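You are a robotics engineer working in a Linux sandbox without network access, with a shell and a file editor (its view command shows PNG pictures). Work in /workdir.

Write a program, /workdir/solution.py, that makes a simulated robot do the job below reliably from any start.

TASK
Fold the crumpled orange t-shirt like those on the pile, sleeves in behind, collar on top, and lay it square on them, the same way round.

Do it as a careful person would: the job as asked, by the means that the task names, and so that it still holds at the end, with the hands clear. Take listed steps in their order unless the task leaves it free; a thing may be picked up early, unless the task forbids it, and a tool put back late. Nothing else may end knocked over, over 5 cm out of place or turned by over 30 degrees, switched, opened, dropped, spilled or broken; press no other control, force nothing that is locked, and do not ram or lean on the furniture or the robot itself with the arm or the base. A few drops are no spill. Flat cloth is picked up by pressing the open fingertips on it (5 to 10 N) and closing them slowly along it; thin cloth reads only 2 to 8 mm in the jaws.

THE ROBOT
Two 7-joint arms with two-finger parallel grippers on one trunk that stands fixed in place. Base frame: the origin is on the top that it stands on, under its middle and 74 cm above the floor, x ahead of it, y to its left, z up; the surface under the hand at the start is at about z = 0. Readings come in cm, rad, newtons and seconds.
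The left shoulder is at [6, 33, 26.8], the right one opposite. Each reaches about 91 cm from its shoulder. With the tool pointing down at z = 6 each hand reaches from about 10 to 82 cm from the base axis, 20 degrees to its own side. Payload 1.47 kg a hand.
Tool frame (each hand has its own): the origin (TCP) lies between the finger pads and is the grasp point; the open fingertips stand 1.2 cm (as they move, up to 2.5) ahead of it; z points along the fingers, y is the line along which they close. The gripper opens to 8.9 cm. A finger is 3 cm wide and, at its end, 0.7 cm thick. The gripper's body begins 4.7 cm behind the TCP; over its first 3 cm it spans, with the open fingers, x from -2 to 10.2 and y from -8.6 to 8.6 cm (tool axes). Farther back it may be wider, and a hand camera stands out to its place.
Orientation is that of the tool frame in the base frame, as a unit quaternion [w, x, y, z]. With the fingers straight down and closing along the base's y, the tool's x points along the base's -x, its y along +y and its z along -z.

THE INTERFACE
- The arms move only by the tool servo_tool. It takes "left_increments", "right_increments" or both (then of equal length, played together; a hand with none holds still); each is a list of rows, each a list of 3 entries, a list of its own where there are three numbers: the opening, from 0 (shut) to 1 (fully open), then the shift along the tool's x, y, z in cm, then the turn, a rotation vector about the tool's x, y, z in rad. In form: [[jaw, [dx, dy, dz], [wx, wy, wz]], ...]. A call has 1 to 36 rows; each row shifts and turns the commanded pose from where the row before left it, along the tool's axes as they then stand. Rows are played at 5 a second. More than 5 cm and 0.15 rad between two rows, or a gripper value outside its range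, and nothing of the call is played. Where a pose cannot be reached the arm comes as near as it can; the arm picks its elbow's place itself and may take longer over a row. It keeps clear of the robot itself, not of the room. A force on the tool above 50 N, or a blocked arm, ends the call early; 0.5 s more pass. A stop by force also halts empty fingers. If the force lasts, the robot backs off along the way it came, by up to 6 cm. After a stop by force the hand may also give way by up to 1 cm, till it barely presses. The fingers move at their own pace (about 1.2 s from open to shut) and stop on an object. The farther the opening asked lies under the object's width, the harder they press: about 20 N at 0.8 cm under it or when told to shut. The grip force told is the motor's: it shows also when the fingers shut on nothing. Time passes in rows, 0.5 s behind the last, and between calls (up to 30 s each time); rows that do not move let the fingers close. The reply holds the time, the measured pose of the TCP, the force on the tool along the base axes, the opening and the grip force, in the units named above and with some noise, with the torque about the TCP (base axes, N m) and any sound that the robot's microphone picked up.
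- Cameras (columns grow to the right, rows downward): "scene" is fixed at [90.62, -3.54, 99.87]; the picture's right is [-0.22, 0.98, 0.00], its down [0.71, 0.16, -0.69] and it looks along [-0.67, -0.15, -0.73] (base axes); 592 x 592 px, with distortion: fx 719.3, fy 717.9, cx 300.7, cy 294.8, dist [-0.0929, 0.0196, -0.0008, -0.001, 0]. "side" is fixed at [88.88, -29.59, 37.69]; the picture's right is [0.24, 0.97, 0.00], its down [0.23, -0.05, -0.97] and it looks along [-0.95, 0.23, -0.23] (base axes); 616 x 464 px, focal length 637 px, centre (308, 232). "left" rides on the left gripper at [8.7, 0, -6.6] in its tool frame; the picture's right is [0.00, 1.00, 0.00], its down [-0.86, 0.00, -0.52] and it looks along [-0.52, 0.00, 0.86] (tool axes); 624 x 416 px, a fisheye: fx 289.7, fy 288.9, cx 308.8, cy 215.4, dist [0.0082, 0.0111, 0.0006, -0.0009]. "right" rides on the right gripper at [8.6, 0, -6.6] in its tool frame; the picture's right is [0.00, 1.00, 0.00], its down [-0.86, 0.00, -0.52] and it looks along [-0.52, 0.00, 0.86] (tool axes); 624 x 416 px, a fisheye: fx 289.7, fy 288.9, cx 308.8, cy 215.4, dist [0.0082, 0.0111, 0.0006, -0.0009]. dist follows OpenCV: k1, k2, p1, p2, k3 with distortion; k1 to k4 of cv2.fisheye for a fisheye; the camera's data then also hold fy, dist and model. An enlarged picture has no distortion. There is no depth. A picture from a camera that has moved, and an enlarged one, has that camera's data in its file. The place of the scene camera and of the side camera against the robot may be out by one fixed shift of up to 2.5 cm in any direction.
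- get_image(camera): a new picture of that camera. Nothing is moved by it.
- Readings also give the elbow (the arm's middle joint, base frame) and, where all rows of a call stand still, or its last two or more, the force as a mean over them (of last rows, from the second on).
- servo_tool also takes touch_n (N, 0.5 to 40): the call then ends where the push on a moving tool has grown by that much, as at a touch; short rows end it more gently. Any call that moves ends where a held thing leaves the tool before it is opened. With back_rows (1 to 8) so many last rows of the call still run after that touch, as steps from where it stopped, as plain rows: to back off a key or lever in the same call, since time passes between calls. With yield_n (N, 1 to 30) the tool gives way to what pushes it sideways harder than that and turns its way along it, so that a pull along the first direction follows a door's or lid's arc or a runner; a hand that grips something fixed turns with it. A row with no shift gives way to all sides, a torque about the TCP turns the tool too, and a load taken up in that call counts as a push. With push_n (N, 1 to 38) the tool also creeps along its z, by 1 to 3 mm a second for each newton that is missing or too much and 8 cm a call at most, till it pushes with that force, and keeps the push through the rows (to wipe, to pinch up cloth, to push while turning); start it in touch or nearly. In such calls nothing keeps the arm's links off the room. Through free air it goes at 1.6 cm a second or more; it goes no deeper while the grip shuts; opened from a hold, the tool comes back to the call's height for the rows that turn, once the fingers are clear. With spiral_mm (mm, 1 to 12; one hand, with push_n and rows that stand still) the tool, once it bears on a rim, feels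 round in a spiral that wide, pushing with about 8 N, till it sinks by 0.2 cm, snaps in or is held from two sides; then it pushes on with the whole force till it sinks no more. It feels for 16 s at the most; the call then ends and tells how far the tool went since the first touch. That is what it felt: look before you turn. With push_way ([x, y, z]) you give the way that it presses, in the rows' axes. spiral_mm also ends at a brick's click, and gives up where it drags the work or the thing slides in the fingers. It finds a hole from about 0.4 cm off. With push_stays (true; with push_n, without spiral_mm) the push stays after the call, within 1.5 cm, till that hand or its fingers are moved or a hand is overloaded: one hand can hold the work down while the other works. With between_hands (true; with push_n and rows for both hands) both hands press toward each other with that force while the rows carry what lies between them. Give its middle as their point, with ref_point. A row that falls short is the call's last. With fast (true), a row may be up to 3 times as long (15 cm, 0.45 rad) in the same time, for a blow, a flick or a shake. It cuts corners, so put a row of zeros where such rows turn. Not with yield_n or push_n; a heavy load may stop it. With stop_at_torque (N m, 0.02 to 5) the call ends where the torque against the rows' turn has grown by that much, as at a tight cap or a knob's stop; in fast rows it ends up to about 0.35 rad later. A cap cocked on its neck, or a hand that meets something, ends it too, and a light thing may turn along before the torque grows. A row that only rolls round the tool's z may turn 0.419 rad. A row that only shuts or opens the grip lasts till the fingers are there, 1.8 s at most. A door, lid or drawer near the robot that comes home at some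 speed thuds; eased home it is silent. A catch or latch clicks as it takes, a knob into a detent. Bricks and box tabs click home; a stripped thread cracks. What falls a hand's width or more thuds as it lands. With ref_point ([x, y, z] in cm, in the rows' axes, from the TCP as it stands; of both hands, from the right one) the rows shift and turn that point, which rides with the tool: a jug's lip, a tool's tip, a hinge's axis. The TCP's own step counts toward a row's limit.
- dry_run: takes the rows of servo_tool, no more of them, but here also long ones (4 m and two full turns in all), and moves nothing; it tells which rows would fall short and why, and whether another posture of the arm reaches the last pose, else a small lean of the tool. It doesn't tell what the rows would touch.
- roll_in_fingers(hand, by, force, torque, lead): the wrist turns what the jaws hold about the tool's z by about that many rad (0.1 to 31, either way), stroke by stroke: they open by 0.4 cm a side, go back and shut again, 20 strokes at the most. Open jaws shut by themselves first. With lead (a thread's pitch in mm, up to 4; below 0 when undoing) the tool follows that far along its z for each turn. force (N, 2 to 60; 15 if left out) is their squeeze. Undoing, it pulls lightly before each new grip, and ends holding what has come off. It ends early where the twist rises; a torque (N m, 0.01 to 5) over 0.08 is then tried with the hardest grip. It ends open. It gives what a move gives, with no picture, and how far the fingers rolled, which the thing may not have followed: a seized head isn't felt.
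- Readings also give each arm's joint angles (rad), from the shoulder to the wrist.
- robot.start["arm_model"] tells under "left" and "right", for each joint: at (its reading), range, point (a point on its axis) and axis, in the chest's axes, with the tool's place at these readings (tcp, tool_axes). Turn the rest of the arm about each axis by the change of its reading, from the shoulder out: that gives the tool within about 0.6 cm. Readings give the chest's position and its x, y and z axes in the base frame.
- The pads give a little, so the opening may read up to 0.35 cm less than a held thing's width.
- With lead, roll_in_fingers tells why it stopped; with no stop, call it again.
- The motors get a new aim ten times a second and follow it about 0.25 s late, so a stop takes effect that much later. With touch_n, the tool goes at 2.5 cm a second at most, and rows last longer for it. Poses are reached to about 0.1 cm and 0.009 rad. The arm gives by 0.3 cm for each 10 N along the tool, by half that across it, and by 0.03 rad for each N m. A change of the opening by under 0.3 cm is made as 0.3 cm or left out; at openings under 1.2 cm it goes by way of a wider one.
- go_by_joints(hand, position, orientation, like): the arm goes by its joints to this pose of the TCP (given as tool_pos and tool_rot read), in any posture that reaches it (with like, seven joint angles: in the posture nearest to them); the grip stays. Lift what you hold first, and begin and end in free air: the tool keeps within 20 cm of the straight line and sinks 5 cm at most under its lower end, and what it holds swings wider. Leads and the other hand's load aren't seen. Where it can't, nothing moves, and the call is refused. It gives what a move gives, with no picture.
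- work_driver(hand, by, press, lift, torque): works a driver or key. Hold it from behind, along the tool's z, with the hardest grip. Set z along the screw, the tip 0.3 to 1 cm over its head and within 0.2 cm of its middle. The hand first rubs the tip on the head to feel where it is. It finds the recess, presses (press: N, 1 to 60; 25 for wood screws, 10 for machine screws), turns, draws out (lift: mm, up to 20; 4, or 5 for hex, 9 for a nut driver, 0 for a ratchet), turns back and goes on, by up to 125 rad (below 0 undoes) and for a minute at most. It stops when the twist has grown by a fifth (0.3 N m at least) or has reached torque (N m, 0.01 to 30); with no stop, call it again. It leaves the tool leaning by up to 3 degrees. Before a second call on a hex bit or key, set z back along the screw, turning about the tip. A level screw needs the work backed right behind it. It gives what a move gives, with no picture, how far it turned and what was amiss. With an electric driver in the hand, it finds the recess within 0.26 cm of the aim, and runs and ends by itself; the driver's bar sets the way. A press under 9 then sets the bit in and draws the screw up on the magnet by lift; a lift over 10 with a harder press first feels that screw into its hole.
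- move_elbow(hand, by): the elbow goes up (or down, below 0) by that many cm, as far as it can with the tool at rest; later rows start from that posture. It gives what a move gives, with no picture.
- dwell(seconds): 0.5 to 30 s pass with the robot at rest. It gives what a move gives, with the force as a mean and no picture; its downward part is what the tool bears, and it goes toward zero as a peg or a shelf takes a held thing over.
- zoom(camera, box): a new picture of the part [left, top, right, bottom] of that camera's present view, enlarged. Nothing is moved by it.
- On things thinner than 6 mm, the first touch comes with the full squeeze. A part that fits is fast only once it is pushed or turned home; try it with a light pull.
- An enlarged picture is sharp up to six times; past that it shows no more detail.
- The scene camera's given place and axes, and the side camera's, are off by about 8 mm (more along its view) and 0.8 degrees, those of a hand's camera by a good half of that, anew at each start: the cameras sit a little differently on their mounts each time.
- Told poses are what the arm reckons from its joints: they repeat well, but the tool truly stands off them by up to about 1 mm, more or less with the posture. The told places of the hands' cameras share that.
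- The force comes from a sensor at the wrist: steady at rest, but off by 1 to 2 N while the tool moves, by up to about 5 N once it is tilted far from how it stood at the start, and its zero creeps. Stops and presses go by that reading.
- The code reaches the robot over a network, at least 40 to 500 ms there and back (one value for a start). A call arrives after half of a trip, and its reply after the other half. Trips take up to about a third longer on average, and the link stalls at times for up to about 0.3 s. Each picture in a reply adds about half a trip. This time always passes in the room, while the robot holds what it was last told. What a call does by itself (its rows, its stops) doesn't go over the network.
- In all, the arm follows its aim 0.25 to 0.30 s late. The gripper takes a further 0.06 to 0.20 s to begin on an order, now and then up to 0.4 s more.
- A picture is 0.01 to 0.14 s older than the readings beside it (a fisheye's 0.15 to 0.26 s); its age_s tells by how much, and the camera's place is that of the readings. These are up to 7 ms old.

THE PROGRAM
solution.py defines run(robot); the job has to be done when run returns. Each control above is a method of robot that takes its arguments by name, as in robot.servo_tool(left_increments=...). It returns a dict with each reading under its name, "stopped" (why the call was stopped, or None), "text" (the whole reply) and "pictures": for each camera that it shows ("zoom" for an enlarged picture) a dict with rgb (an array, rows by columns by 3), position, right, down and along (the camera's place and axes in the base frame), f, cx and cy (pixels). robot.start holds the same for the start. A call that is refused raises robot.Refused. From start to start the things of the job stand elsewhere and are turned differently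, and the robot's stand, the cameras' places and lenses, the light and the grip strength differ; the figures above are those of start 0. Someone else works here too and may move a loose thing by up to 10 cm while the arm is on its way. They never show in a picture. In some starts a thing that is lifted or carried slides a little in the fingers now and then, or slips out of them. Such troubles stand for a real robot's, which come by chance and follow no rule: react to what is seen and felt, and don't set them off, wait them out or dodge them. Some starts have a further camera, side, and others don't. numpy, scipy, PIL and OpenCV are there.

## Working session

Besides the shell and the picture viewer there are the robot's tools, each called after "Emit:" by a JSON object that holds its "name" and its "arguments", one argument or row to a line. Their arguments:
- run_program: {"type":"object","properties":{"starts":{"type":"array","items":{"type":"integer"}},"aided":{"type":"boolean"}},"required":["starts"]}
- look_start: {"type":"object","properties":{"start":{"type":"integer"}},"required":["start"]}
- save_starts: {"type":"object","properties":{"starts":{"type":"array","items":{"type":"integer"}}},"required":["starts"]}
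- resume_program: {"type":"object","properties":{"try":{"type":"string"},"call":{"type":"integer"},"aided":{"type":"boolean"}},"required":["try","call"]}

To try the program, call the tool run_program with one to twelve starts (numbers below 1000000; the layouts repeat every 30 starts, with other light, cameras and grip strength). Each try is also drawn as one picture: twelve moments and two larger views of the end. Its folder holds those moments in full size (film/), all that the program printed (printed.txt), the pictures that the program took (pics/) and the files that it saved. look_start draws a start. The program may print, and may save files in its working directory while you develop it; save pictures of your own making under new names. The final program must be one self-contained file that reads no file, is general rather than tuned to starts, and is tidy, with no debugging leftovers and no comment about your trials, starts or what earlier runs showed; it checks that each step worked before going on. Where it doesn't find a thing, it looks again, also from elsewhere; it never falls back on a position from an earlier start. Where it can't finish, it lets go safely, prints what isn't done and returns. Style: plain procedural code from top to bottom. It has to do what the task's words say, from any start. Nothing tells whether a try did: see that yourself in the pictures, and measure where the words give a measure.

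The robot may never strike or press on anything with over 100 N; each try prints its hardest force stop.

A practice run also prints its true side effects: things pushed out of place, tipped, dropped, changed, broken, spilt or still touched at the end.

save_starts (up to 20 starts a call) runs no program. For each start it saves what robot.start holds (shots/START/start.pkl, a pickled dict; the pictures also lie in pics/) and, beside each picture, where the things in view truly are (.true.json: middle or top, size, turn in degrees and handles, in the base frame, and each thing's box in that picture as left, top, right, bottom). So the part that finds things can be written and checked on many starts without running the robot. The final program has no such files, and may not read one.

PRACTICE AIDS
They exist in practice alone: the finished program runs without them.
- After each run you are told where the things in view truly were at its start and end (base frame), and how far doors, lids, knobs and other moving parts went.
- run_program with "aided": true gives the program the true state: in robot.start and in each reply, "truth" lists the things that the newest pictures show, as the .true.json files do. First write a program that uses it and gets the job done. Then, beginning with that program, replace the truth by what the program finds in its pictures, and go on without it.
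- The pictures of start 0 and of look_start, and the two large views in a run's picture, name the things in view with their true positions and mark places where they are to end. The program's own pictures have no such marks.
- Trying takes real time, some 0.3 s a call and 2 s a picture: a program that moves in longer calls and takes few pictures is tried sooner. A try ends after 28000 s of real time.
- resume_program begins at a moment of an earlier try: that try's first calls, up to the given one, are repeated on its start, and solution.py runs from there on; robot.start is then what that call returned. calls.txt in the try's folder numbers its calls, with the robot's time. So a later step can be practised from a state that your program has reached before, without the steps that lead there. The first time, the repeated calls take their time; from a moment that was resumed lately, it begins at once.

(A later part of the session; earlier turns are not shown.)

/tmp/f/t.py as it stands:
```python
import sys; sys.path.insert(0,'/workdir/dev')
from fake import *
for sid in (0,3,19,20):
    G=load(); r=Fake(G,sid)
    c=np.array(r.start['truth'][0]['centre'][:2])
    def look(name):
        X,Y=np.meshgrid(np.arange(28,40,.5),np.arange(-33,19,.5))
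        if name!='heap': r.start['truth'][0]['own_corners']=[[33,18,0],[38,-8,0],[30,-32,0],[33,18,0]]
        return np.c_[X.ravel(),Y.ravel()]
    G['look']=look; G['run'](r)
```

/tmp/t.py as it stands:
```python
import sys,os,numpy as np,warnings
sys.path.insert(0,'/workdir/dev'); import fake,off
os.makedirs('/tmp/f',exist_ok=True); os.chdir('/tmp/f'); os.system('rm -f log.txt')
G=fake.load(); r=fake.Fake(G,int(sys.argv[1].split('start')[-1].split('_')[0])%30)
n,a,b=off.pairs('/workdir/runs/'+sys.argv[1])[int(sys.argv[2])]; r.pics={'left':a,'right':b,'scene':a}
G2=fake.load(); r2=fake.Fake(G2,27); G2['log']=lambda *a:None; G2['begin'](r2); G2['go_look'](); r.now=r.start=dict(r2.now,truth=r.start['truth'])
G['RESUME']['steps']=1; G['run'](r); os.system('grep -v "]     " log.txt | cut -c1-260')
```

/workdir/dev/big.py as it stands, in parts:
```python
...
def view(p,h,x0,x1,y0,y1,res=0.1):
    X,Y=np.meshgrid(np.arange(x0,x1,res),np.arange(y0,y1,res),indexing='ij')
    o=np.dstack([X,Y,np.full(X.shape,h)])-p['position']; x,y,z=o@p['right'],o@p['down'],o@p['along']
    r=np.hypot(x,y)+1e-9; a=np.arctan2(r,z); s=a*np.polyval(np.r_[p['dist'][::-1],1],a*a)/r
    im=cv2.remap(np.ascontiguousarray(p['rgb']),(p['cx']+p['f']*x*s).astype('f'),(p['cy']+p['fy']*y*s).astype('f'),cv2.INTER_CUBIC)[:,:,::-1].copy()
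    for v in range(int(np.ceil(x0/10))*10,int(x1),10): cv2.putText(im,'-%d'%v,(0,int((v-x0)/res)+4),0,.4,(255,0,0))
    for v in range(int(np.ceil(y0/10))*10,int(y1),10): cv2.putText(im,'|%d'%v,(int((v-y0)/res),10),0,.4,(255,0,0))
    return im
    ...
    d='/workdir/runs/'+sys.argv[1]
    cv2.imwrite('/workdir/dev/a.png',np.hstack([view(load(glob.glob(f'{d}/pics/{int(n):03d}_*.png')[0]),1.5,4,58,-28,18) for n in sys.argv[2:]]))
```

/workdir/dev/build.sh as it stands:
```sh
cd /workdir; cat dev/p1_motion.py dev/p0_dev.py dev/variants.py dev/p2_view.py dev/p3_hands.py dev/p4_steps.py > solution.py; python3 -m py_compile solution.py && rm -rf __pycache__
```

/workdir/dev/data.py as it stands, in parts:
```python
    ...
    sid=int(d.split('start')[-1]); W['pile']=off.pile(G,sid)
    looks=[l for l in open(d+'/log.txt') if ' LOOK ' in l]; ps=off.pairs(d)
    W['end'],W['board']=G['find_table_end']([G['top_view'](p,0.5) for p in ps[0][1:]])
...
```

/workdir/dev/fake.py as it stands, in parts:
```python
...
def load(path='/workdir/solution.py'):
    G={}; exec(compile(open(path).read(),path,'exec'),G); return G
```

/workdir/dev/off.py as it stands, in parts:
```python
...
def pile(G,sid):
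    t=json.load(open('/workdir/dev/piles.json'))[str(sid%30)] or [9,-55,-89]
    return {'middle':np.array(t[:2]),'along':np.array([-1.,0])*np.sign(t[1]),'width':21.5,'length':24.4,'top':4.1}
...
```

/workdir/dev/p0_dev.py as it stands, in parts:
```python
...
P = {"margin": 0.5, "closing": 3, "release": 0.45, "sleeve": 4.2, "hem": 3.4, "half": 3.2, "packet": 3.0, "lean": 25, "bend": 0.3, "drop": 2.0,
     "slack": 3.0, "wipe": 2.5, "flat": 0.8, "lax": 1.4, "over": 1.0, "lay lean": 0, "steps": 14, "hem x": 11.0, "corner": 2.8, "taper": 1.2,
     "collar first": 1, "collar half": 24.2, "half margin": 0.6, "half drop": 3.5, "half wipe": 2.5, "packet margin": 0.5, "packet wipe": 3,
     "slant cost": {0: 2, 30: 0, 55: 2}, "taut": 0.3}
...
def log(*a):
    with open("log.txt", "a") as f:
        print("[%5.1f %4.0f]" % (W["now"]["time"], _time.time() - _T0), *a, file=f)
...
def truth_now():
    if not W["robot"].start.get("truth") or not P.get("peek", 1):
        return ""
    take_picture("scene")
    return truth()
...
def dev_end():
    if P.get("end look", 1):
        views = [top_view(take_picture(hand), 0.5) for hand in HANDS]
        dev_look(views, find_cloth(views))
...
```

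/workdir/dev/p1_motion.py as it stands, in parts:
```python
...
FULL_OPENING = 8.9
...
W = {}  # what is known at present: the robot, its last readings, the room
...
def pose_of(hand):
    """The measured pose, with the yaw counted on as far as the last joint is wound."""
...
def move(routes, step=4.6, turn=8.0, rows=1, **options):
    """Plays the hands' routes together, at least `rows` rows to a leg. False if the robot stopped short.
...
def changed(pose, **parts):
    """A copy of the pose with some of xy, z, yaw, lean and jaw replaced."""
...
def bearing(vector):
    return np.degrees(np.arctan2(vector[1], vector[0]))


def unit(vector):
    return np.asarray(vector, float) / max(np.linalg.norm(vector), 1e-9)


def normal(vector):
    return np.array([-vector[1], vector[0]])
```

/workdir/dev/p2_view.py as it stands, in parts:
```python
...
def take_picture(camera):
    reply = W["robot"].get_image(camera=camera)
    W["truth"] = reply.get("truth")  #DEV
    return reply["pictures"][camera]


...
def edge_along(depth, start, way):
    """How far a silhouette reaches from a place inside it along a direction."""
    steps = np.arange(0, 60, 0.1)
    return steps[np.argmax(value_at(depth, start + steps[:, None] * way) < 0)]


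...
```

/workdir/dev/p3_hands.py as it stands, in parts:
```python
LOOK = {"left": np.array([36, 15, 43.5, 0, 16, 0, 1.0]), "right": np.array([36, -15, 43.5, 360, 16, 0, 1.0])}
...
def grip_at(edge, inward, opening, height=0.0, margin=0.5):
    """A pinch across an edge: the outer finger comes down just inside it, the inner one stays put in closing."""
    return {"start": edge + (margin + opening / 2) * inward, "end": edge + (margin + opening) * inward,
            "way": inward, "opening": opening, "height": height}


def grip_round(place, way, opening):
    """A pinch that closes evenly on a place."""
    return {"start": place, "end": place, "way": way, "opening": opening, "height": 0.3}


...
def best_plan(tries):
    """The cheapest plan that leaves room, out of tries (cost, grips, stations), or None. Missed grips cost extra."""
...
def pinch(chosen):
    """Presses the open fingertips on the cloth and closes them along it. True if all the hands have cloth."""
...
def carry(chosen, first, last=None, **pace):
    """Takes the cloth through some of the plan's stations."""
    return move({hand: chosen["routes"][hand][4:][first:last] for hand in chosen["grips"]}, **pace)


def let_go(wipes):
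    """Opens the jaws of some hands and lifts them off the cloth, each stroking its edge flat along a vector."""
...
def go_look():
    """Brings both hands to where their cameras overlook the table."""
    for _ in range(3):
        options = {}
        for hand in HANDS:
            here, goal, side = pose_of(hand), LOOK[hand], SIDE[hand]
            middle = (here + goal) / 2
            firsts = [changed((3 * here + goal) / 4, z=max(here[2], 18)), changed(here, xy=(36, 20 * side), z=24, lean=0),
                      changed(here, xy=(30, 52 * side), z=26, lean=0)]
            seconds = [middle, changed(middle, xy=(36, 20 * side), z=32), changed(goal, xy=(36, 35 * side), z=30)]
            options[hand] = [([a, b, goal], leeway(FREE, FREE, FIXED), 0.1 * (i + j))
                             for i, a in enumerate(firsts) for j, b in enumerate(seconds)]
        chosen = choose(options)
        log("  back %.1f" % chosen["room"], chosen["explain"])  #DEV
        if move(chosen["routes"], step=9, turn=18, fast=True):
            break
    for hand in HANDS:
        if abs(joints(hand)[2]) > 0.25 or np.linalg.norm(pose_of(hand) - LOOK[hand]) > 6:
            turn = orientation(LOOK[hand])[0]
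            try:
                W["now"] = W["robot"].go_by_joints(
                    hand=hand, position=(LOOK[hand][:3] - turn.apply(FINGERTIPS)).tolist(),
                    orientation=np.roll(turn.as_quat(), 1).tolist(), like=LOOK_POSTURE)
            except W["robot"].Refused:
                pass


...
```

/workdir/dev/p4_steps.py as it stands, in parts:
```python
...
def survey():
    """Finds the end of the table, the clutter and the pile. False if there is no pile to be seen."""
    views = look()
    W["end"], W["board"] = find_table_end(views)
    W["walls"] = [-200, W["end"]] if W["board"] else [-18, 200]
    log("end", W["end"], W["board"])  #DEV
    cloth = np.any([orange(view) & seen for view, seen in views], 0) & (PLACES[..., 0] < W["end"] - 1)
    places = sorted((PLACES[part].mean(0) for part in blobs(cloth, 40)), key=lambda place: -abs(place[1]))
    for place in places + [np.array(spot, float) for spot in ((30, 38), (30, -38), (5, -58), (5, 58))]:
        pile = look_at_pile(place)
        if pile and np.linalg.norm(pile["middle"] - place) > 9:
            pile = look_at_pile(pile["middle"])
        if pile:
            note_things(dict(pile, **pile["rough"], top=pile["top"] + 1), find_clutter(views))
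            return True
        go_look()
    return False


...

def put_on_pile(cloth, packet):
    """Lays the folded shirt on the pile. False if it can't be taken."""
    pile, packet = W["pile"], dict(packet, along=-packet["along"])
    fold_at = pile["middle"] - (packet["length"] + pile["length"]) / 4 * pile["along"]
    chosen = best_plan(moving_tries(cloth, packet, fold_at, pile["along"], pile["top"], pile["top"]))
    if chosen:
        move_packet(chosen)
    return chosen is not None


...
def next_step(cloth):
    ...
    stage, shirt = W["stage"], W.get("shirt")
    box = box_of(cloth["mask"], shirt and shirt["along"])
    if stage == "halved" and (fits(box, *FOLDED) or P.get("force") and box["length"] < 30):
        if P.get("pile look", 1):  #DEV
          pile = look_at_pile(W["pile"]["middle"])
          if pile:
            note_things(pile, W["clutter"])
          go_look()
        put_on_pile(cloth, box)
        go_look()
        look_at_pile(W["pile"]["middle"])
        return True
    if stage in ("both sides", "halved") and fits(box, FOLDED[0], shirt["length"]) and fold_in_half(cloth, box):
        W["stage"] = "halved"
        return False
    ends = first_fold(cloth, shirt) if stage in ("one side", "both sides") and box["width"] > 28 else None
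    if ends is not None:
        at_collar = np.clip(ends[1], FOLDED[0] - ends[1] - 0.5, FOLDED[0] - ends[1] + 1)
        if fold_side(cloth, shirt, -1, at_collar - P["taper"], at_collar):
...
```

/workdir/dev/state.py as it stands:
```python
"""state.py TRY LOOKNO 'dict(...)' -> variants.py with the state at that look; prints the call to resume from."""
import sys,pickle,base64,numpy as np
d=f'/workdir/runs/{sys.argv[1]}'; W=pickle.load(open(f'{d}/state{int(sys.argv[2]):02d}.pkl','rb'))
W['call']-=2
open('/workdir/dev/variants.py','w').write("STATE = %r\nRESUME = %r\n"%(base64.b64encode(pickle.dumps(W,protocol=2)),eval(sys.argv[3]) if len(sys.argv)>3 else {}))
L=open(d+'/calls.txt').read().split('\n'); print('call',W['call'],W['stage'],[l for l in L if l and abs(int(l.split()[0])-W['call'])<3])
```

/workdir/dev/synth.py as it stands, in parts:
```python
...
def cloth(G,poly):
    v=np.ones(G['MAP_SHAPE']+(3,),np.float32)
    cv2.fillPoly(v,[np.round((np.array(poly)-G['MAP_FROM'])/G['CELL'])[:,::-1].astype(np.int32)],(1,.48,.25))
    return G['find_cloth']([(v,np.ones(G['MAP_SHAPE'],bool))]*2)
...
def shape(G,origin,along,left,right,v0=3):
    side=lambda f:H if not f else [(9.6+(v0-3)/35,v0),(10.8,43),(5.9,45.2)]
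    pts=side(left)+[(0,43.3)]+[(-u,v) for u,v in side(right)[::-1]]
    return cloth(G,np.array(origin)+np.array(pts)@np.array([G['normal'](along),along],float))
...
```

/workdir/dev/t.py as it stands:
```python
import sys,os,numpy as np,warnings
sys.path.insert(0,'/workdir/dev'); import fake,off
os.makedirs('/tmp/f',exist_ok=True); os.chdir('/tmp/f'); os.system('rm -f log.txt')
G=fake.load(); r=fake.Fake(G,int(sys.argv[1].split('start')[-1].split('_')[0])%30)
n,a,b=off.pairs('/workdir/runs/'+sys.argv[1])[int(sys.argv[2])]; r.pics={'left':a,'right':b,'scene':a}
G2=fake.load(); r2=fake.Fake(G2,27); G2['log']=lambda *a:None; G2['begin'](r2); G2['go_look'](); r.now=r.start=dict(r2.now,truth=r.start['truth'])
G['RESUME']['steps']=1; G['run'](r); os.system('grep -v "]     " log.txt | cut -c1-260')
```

```bash
cd /workdir; cat > dev/end.py <<'EOF'
"""end.py TRY... : the last two pile pictures (enlarged) and the log's key lines -> dev/a.png"""
import sys,glob,cv2,numpy as np,json,re
sys.path.insert(0,'/workdir/dev'); from big import view; from cam import load
rows=[]
for t in sys.argv[1:]:
  for d in sorted(glob.glob('/workdir/runs/'+t+'*')):
    sid=int(d.split('start')[-1].split('_')[0])%30; p=json.load(open('/workdir/dev/piles.json'))[str(sid)] or [4.3,-52.1]
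    fs=[f for f in sorted(glob.glob(d+'/pics/*.png')) if ('left' if p[1]>0 else 'right') in f]
    fs=[f for f in fs if np.linalg.norm(load(f)['position'][:2]-p[:2])<17][-2:]
    ims=[view(load(f),6,p[0]-19,p[0]+19,p[1]-17,p[1]+17,0.11) for f in fs]
    for im in ims:
        for u in(-1,1):
            for v in(-1,1): cv2.drawMarker(im,(int((17+v*10.65)/.11),int((19+u*11.9)/.11)),(255,255,0),0,9)
        cv2.putText(im,d.split('/')[-1],(60,340),0,.5,(0,0,0))
    rows+=ims
    print(d.split('/')[-1]); print(''.join(l[:260]+'\n' for l in open(d+'/log.txt').read().split('\n') if re.search('over pile|on pile|LOOK.*halved|] pile',l)))
while len(rows)%4 and len(rows)>4: rows.append(rows[0]*0)
cv2.imwrite('/workdir/dev/a.png',np.vstack([np.hstack(rows[i:i+4]) for i in range(0,len(rows),4)]))
EOF
python3 dev/end.py 010 012; cut -c1-200 runs/012*/log.txt
```

```text
010_start27
[224.0  442] LOOK 2 halved area 464 print 0 call 101 {'middle': [14.41, -2.71], 'along': [-0.09, 1.0], 'width': 22.83, 'length': 23.38, 'fill': 0.87} {'own_corners': [[11.5, 1.0, 2.3], [10.4, -7.2, 1.2], [12.3, -5.0, 1.1], [10.1, -1.6, 1.1]], 'neck': [7.7, -2.
[240.1  559] over pile {'own_corners': [[19.2, 37.1, 10.3], [19.4, 28.9, 7.0], [16.3, 31.7, 15.4], [18.8, 38.2, 7.0]], 'neck': [15.0, 33.5, 9.1], 'top_z': 29.9, 'lies_open': 0.11, 'centre': [17.7, 32.7, 17.4]}
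[247.7  626] on pile {'own_corners': [[23.7, 35.8, 7.0], [23.5, 27.6, 6.7], [24.7, 30.4, 8.4], [18.0, 37.5, 2.0]], 'neck': [20.1, 31.6, 7.8], 'top_z': 10.3, 'lies_open': 0.23, 'centre': [28.5, 32.1, 6.1]}
[261.9  678] pile None

012_start27
[225.7  438] LOOK 1 halved area 479 print 0 call 102 {'middle': [14.1, -2.55], 'along': [1.0, 0.05], 'width': 23.18, 'length': 23.44, 'fill': 0.88} {'own_corners': [[11.4, 0.7, 2.0], [10.6, -7.2, 1.3], [11.7, -4.8, 1.6], [10.2, -3.4, 1.4]], 'neck': [3.8, -3.5,
[245.0  668] over pile {'own_corners': [[19.6, 38.5, 4.7], [20.4, 20.5, 3.1], [19.7, 23.2, 10.1], [17.1, 38.4, 8.3]], 'neck': [15.9, 31.4, 6.2], 'top_z': 27.6, 'lies_open': 0.16, 'centre': [18.2, 31.1, 15.6]}
[251.0  859] on pile {'own_corners': [[20.0, 39.0, 5.1], [21.3, 20.6, 1.1], [23.5, 23.7, 5.6], [21.1, 39.1, 6.7]], 'neck': [18.8, 32.3, 4.1], 'top_z': 8.0, 'lies_open': 0.31, 'centre': [29.0, 31.5, 5.2]}
[272.1  968] pile None

[224.1  400]   back 5.0 it0 bend 0.0 
[225.7  420]     l [36.0, 15.0, 43.5, 0.0, 16.0, 0.0] g8.87 F[-0.2, -0.5, 0.0] r [36.0, -15.0, 43.5, 359.9, 16.3, -0.1] g8.87 F[0.0, 0.3, 0.1]
[225.7  438] LOOK 1 halved area 479 print 0 call 102 {'middle': [14.1, -2.55], 'along': [1.0, 0.05], 'width': 23.18, 'length': 23.44, 'fill': 0.88} {'own_corners': [[11.4, 0.7, 2.0], [10.6, -7.2, 1.3]
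[225.7  439]   plan ['left', 'right'] room 2.4 cost 1.9 it2 bend 5.9  tilts [6, 0]
[233.1  517]     l [22.0, 7.7, 10.4, 303.4, 8.9, 1.3] g2.99 F[-0.4, -0.3, 0.0] r [23.7, -11.6, 10.5, 243.1, 4.4, -0.5] g2.96 F[-0.2, 0.2, 0.3]
[234.9  536]     l [22.0, 7.3, 1.7, 302.5, -3.6, 6.0] g2.99 F[0.4, 0.3, 0.5] r [23.7, -11.3, 1.4, 243.2, 0.0, 0.2] g2.96 F[-0.2, -0.1, 1.3]
[236.5  553]     l [22.1, 7.3, 1.1, 302.4, -3.7, 6.1] g2.99 F[-0.2, 0.5, 3.2] r [23.7, -11.4, 1.1, 243.2, -0.2, 0.0] g2.96 F[0.3, 0.2, 3.1]
[238.7  584]     l [20.9, 6.4, 0.9, 302.8, -3.5, 6.1] g0.43 F[1.1, 1.3, 6.4] r [22.6, -10.6, 0.9, 243.0, -0.4, 0.3] g0.35 F[0.7, -1.3, 7.4]
[243.4  648]     l [17.8, 40.6, 26.5, 302.1, 28.3, 11.1] g0.35 F[-0.5, -1.1, -0.4] r [18.4, 22.5, 26.6, 242.2, 2.1, -0.4] g0.32 F[0.0, 0.4, -0.3]
[245.0  668] over pile {'own_corners': [[19.6, 38.5, 4.7], [20.4, 20.5, 3.1], [19.7, 23.2, 10.1], [17.1, 38.4, 8.3]], 'neck': [15.9, 31.4, 6.2], 'top_z': 27.6, 'lies_open': 0.16, 'centre': [18.2, 31.1
[249.2  783]     l [38.2, 41.1, 7.0, 301.8, -1.4, 4.5] g0.32 F[-0.8, 0.0, 0.1] r [38.7, 23.3, 7.1, 242.2, 1.9, -3.3] g0.32 F[-0.4, 0.2, 0.3]
[251.0  839]     l [38.2, 41.1, 5.9, 301.8, -1.3, 4.4] g0.29 F[-0.1, 0.0, 0.4] r [38.7, 23.2, 5.9, 242.0, 1.9, -3.1] g0.32 F[0.1, 0.2, 0.5]
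[251.0  839]     !! stopped in row 4 (left hand): the force on the tool changed by as much as was asked; the commanded pose now lies on the row's line, as far along as th
[251.0  859] on pile {'own_corners': [[20.0, 39.0, 5.1], [21.3, 20.6, 1.1], [23.5, 23.7, 5.6], [21.1, 39.1, 6.7]], 'neck': [18.8, 32.3, 4.1], 'top_z': 8.0, 'lies_open': 0.31, 'centre': [29.0, 31.5, 5.
[251.0  859]   plan release 3.5 it0 bend 0.0 
[254.9  936]     l [40.7, 42.6, 13.9, 301.8, -1.4, 4.5] g4.00 F[-0.3, 0.1, 0.0] r [41.2, 21.9, 14.0, 242.0, 1.9, -2.9] g4.03 F[0.0, 0.4, 0.1]
[254.9  936]   back 5.0 it0 bend 0.0 
[260.6  945]     l [35.8, 15.1, 43.5, -0.1, 15.6, -0.0] g8.87 F[0.0, -0.4, -0.1] r [36.0, -15.0, 43.5, 359.8, 16.0, -0.0] g8.87 F[0.0, -0.1, -0.1]
[264.3  951]   pile look 5.0 it0 bend 0.0  [33. 40. 37. 30. 14.  8.  1.]
[266.3  954]     l [32.9, 40.2, 37.0, 30.2, 14.0, 8.6] g8.87 F[-0.7, -0.3, 0.1] r [36.0, -15.0, 43.5, 360.0, 16.0, 0.0] g8.87 F[-0.3, 0.2, 0.1]
[270.6  963]     l [39.0, 30.0, 37.0, 30.2, 13.9, 7.8] g8.87 F[-0.4, -0.5, -0.1] r [36.0, -15.0, 43.5, 360.0, 16.0, 0.0] g8.87 F[-0.2, 0.1, 0.4]
[272.1  968] pile None
[272.1  968]   back 5.0 it0 bend 0.0 
[274.6  971]     l [35.9, 14.9, 43.5, -0.1, 15.7, -0.0] g8.87 F[-0.2, -0.2, 0.1] r [36.0, -15.0, 43.4, 359.9, 16.0, -0.0] g8.87 F[0.0, 0.3, 0.3]
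```

View /workdir/dev/a.png

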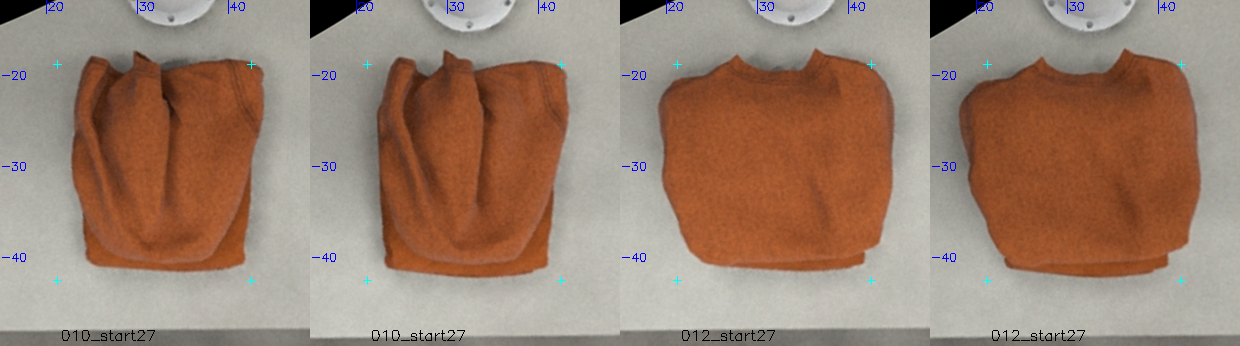

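View /workdir/runs/012_start27/film.png

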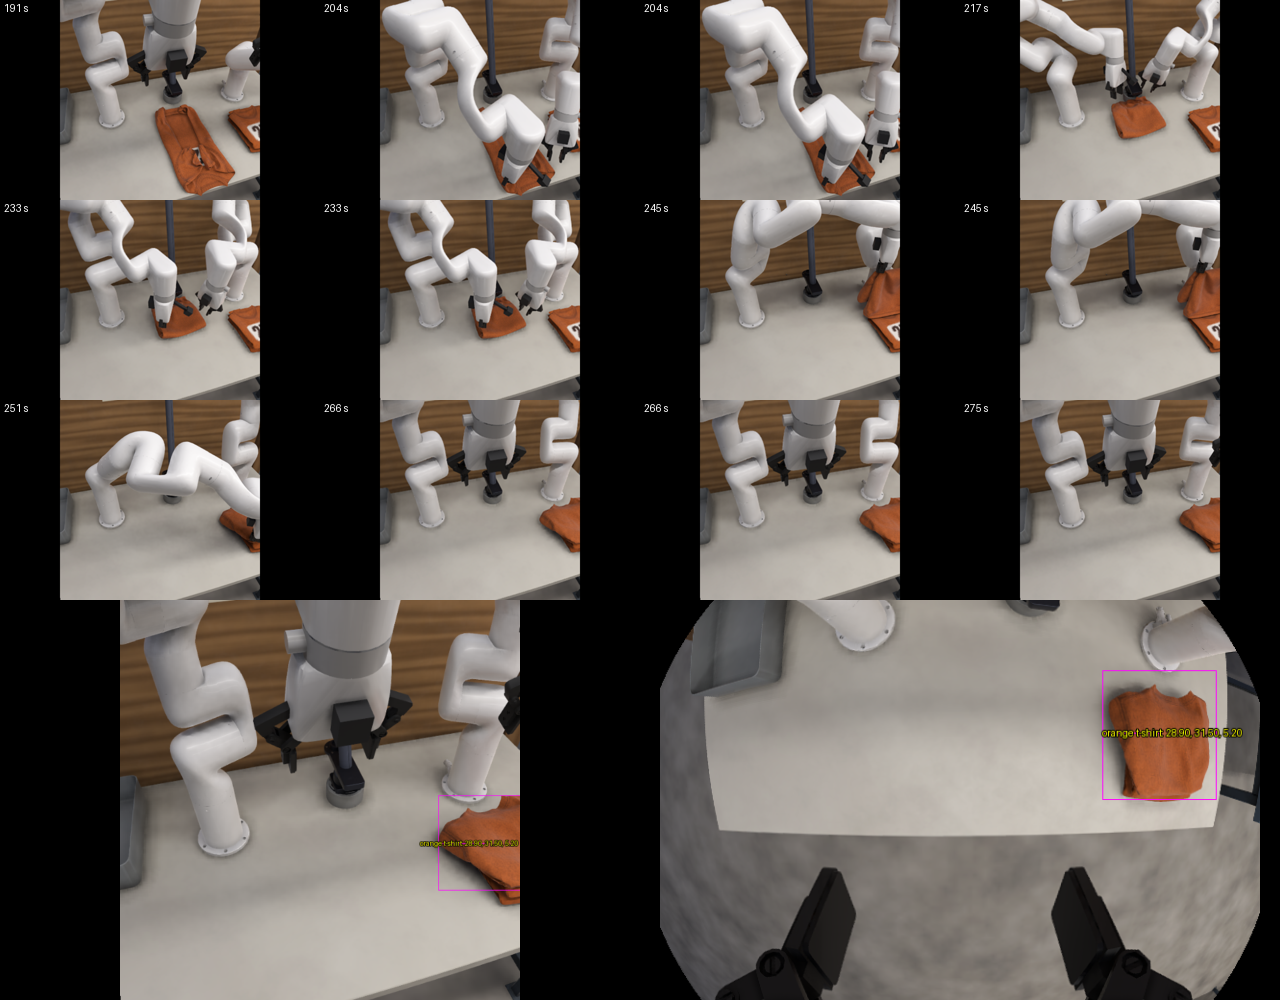

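```bash
cd /workdir; python3 - <<'EOF'
s=open('dev/p4_steps.py').read()
s=s.replace('''def put_on_pile(cloth, packet):
    """Lays the folded shirt on the pile. False if it can't be taken."""
    pile, packet = W["pile"], dict(packet, along=-packet["along"])
''','''def drag_test(cloth, packet):  #DEV
    along = packet["along"]
    edge = packet["middle"] - edge_along(cloth["depth"], packet["middle"], -along) * along
    grip = grip_at(edge, along, 3.5, 0.6) if not P.get("bite") else grip_round(edge + 2.2 * along, normal(along), P["bite"])
    way = np.array([(*grip["end"], 1.5), (30, -1.5, 1.5), (35, 5, 1.5), (35, 12, 2), (32.5, 18, P["step"]), (30.7, 25, P["step"]), (30.7, 30, 5.8), (30.7, 40, 5.8)])
    tail, stations, a0 = grip["end"] + 15 * along, [], bearing(-along)
    for a, b in zip(way, way[1:]):
        for p in np.linspace(a, b, 10):
            tail = p[:2] + 15 * unit(tail - p[:2])
        stations.append([*b, bearing(b[:2] - tail) - a0, 0, 0])
    log(np.round(stations))
    chosen = best_plan([(0, {"left": grip}, {"left": stations})])
    pinch(chosen)
    carry(chosen, 0, 3, step=3)
    take_picture("scene"); take_picture("right")
    carry(chosen, 3, 5, step=3)
    take_picture("scene"); take_picture("right")
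    carry(chosen, 5, step=3)
    log("on pile", truth_now())
    if P.get("bite"):
        move({"left": pose_of("left")}, rows=3, push_n=3)
        move({"left": changed(pose_of("left"), jaw=P["bite"] / FULL_OPENING)}, rows=5, push_n=3)
    let_go({"left": (0, 0 if P.get("bite") else 3)})


def put_on_pile(cloth, packet):
    """Lays the folded shirt on the pile. False if it can't be taken."""
    pile, packet = W["pile"], dict(packet, along=-packet["along"])
    if P.get("step"): return drag_test(cloth, packet)  #DEV
''')
s=s.replace('''        put_on_pile(cloth, box)
        go_look()
''','''        put_on_pile(cloth, box)
''').replace('''    go_look()
    dev_end()  #DEV''','''    if P.get("end look", 1):  #DEV
      go_look()
      dev_end()  #DEV''')
open('dev/p4_steps.py','w').write(s)
EOF
python3 dev/state.py 010_start27 2 "{'any face':1,'steps':1,'force':1,'pile look':0,'end look':0,'step':7.5}"; sh dev/build.sh; timeout 300 python3 dev/t.py 010_start27 0 2>&1 | tail -18
```

```text
call 99 halved ['97 219.6 s servo_tool', '98 221.2 s go_by_joints', '99 224.0 s go_by_joints', '100 224.5 s get_image', '101 225.2 s get_image']
numpy/_core/_methods.py:144: RuntimeWarning: invalid value encountered in divide
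  ret = ret.dtype.type(ret / rcount)
numpy/_core/_methods.py:136: RuntimeWarning: invalid value encountered in divide
  ret = um.true_divide(
[  6.3    0]   back 5.0 it0 bend 0.0 
[  7.6    0] LOOK 1 halved area 464 print 0 call 102 {'middle': [14.41, -2.71], 'along': [-0.09, 1.0], 'width': 22.83, 'length': 23.38, 'fill': 0.87} {'own_corners': [[35.8, -6.4, 0.6], [33.9, -11.4, 0.2], [29.3, -6.3, 0.1], [33.0, -23.9, 0.7]], 'neck': [27.3,
[  7.6    0] [[30. -2.  2. -1.  0.  0.]
 [35.  5.  2. 18.  0.  0.]
 [35. 12.  2. 39.  0.  0.]
 [32. 18.  8. 60.  0.  0.]
 [31. 25.  8. 74.  0.  0.]
 [31. 30.  6. 77.  0.  0.]
 [31. 40.  6. 81.  0.  0.]]
[  7.6    0]   plan ['left'] room 4.2 cost 0.0 it0 bend 0.0  tilts [0]
[ 20.7    0] on pile {'own_corners': [[35.8, -6.4, 0.6], [33.9, -11.4, 0.2], [29.3, -6.3, 0.1], [33.0, -23.9, 0.7]], 'neck': [27.3, -13.9, 0.2], 'top_z': 8.0, 'lies_open': 0.2, 'centre': [30.7, -9.5, 2.6]}
[ 20.7    0]   plan release 5.0 it0 bend 0.0 
[ 22.8    1]   pile look 4.5 it0 bend 0.0  [29. 40. 37. 60.  8. 14.  1.]
[ 26.2    1] pile None
```

Emit:
{"name": "resume_program", "arguments": {
  "try": "010_start27",
  "call": 99,
  "aided": true
}}

```text
start 27: the program ran to its end; ended at 258 s after 22 calls; force stops 0; side effects: none; picture: runs/013_start27/film.png
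truly, at the start (base frame, cm): orange t-shirt middle [30.7, -9.5, 2.6], its own corners (two of the hem, then the upper outer ends) [[35.8, -6.4, 0.6], [33.9, -11.4, 0.2], [29.3, -6.3, 0.1], [33.0, -23.9, 0.7]], the middle of its top edge [27.3, -13.9, 0.2], 20% lying open
truly, at the end (base frame, cm): orange t-shirt middle [30.3, 30.3, 4.7], its own corners (two of the hem, then the upper outer ends) [[26.3, 27.4, 4.5], [33.8, 25.6, 2.8], [31.8, 27.3, 3.9], [30.0, 26.0, 3.1]], the middle of its top edge [27.7, 21.6, 0.4], 23% lying open; folded orange t-shirt middle [31.1, 40.0, 3.1], turned 86.0 degrees; folded orange t-shirt middle [31.2, 36.9, 1.0], turned 86.0 degrees
```

```bash
cd /workdir; python3 dev/end.py 013; cut -c1-200 runs/013*/log.txt; ls runs/013*/pics; python3 - <<'EOF'
import glob,cv2,numpy as np
fs=sorted(glob.glob('/workdir/runs/013*/pics/*.png'))
sc=[cv2.resize(cv2.imread(f)[250:550,292:592],(450,450),interpolation=cv2.INTER_CUBIC) for f in fs if 'scene' in f][-3:]
rt=[cv2.resize(cv2.imread(f)[0:260,290:550],(450,450),interpolation=cv2.INTER_CUBIC) for f in fs if 'right' in f][-2:]
a=cv2.imread('/workdir/dev/a.png'); a=cv2.resize(a[:,:a.shape[1]//2],(450,450))
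cv2.imwrite('/workdir/dev/b.png',np.vstack([np.hstack(sc),np.hstack(rt+[a])]))
EOF
```

```text
013_start27
[225.7   92] LOOK 1 halved area 478 print 0 call 102 {'middle': [14.11, -2.53], 'along': [1.0, 0.05], 'width': 23.18, 'length': 23.45, 'fill': 0.88} {'own_corners': [[11.4, 0.7, 2.0], [10.6, -7.2, 1.3], [11.7, -4.8, 1.6], [10.2, -3.4, 1.4]], 'neck': [3.8, -3.5
[245.4  410] on pile {'own_corners': [[26.6, 27.8, 4.5], [33.8, 25.9, 2.9], [31.9, 27.5, 4.1], [30.1, 26.1, 3.3]], 'neck': [28.0, 21.3, 0.7], 'top_z': 8.0, 'lies_open': 0.23, 'centre': [30.4, 30.5, 4.8]}
[256.8  460] pile None

[224.1   46]   back 5.0 it0 bend 0.0 
[225.7   72]     l [36.0, 15.0, 43.5, 0.0, 16.0, 0.0] g8.87 F[-0.1, -0.5, 0.0] r [36.0, -15.0, 43.5, 359.9, 16.3, -0.1] g8.87 F[-0.1, 0.0, 0.1]
[225.7   92] LOOK 1 halved area 478 print 0 call 102 {'middle': [14.11, -2.53], 'along': [1.0, 0.05], 'width': 23.18, 'length': 23.45, 'fill': 0.88} {'own_corners': [[11.4, 0.7, 2.0], [10.6, -7.2, 1.3
[225.7   92] [[30. -2.  2.  1.  0.  0.]
 [35.  5.  2. 20.  0.  0.]
 [35. 12.  2. 41.  0.  0.]
 [32. 18.  8. 62.  0.  0.]
 [31. 25.  8. 76.  0.  0.]
 [31. 30.  6. 79.  0.  0.]
 [31. 40.  6. 83.  0.  0.]]
[225.7   93]   plan ['left'] room 4.1 cost 0.0 it0 bend 0.0  tilts [0]
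[229.7  131]     l [23.4, -2.0, 10.4, 92.9, -0.1, -0.1] g3.45 F[0.0, 0.1, 0.0] r [36.0, -15.0, 43.5, 359.9, 16.3, -0.1] g8.87 F[-0.1, 0.4, 0.1]
[231.3  153]     l [23.5, -2.1, 1.4, 92.9, 0.0, -0.2] g3.45 F[-0.1, -0.1, 0.0]
[232.9  174]     l [23.6, -2.1, 0.5, 92.8, 0.0, 0.0] g3.48 F[0.1, 0.2, 1.0]
[235.1  203]     l [21.9, -2.3, 0.5, 92.9, -0.2, 0.5] g0.61 F[1.9, 0.4, 6.2]
[237.9  234]     l [34.9, 12.1, 1.7, 134.1, 0.2, -0.2] g0.55 F[-0.1, -0.3, -0.3]
[241.6  312]     l [30.7, 24.9, 7.5, 169.3, 0.2, -0.2] g0.52 F[0.2, -0.5, -0.4]
[245.4  404]     l [30.8, 40.1, 5.8, 175.9, -0.4, -0.3] g0.52 F[-0.2, -0.9, 0.1]
[245.4  410] on pile {'own_corners': [[26.6, 27.8, 4.5], [33.8, 25.9, 2.9], [31.9, 27.5, 4.1], [30.1, 26.1, 3.3]], 'neck': [28.0, 21.3, 0.7], 'top_z': 8.0, 'lies_open': 0.23, 'centre': [30.4, 30.5, 4.
[245.4  410]   plan release 3.8 it0 bend 0.0 
[248.5  438]     l [30.8, 43.1, 13.8, 175.9, -0.2, -0.1] g4.03 F[0.0, 0.0, 0.0]
[248.5  438]   pile look 3.8 it0 bend 0.0  [29. 40. 37. 60.  8. 14.  1.]
[251.1  447]     l [28.8, 40.3, 37.0, 59.8, 7.7, 14.3] g8.87 F[-0.8, 0.1, -0.2] r [36.0, -15.0, 43.5, 360.0, 16.2, -0.1] g8.87 F[0.2, 0.0, 0.1]
[255.4  455]     l [39.0, 34.3, 37.1, 60.1, 8.2, 13.9] g8.87 F[-0.3, -0.1, -0.2] r [35.9, -15.0, 43.5, 360.0, 16.2, -0.1] g8.87 F[0.4, 0.3, 0.1]
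[256.8  460] pile None
135_left.json
135_left.png
136_right.json
136_right.png
143_scene.json
143_scene.png
144_right.json
144_right.png
146_scene.json
146_scene.png
147_right.json
147_right.png
149_scene.json
149_scene.png
153_left.json
153_left.png
156_left.json
156_left.png
```

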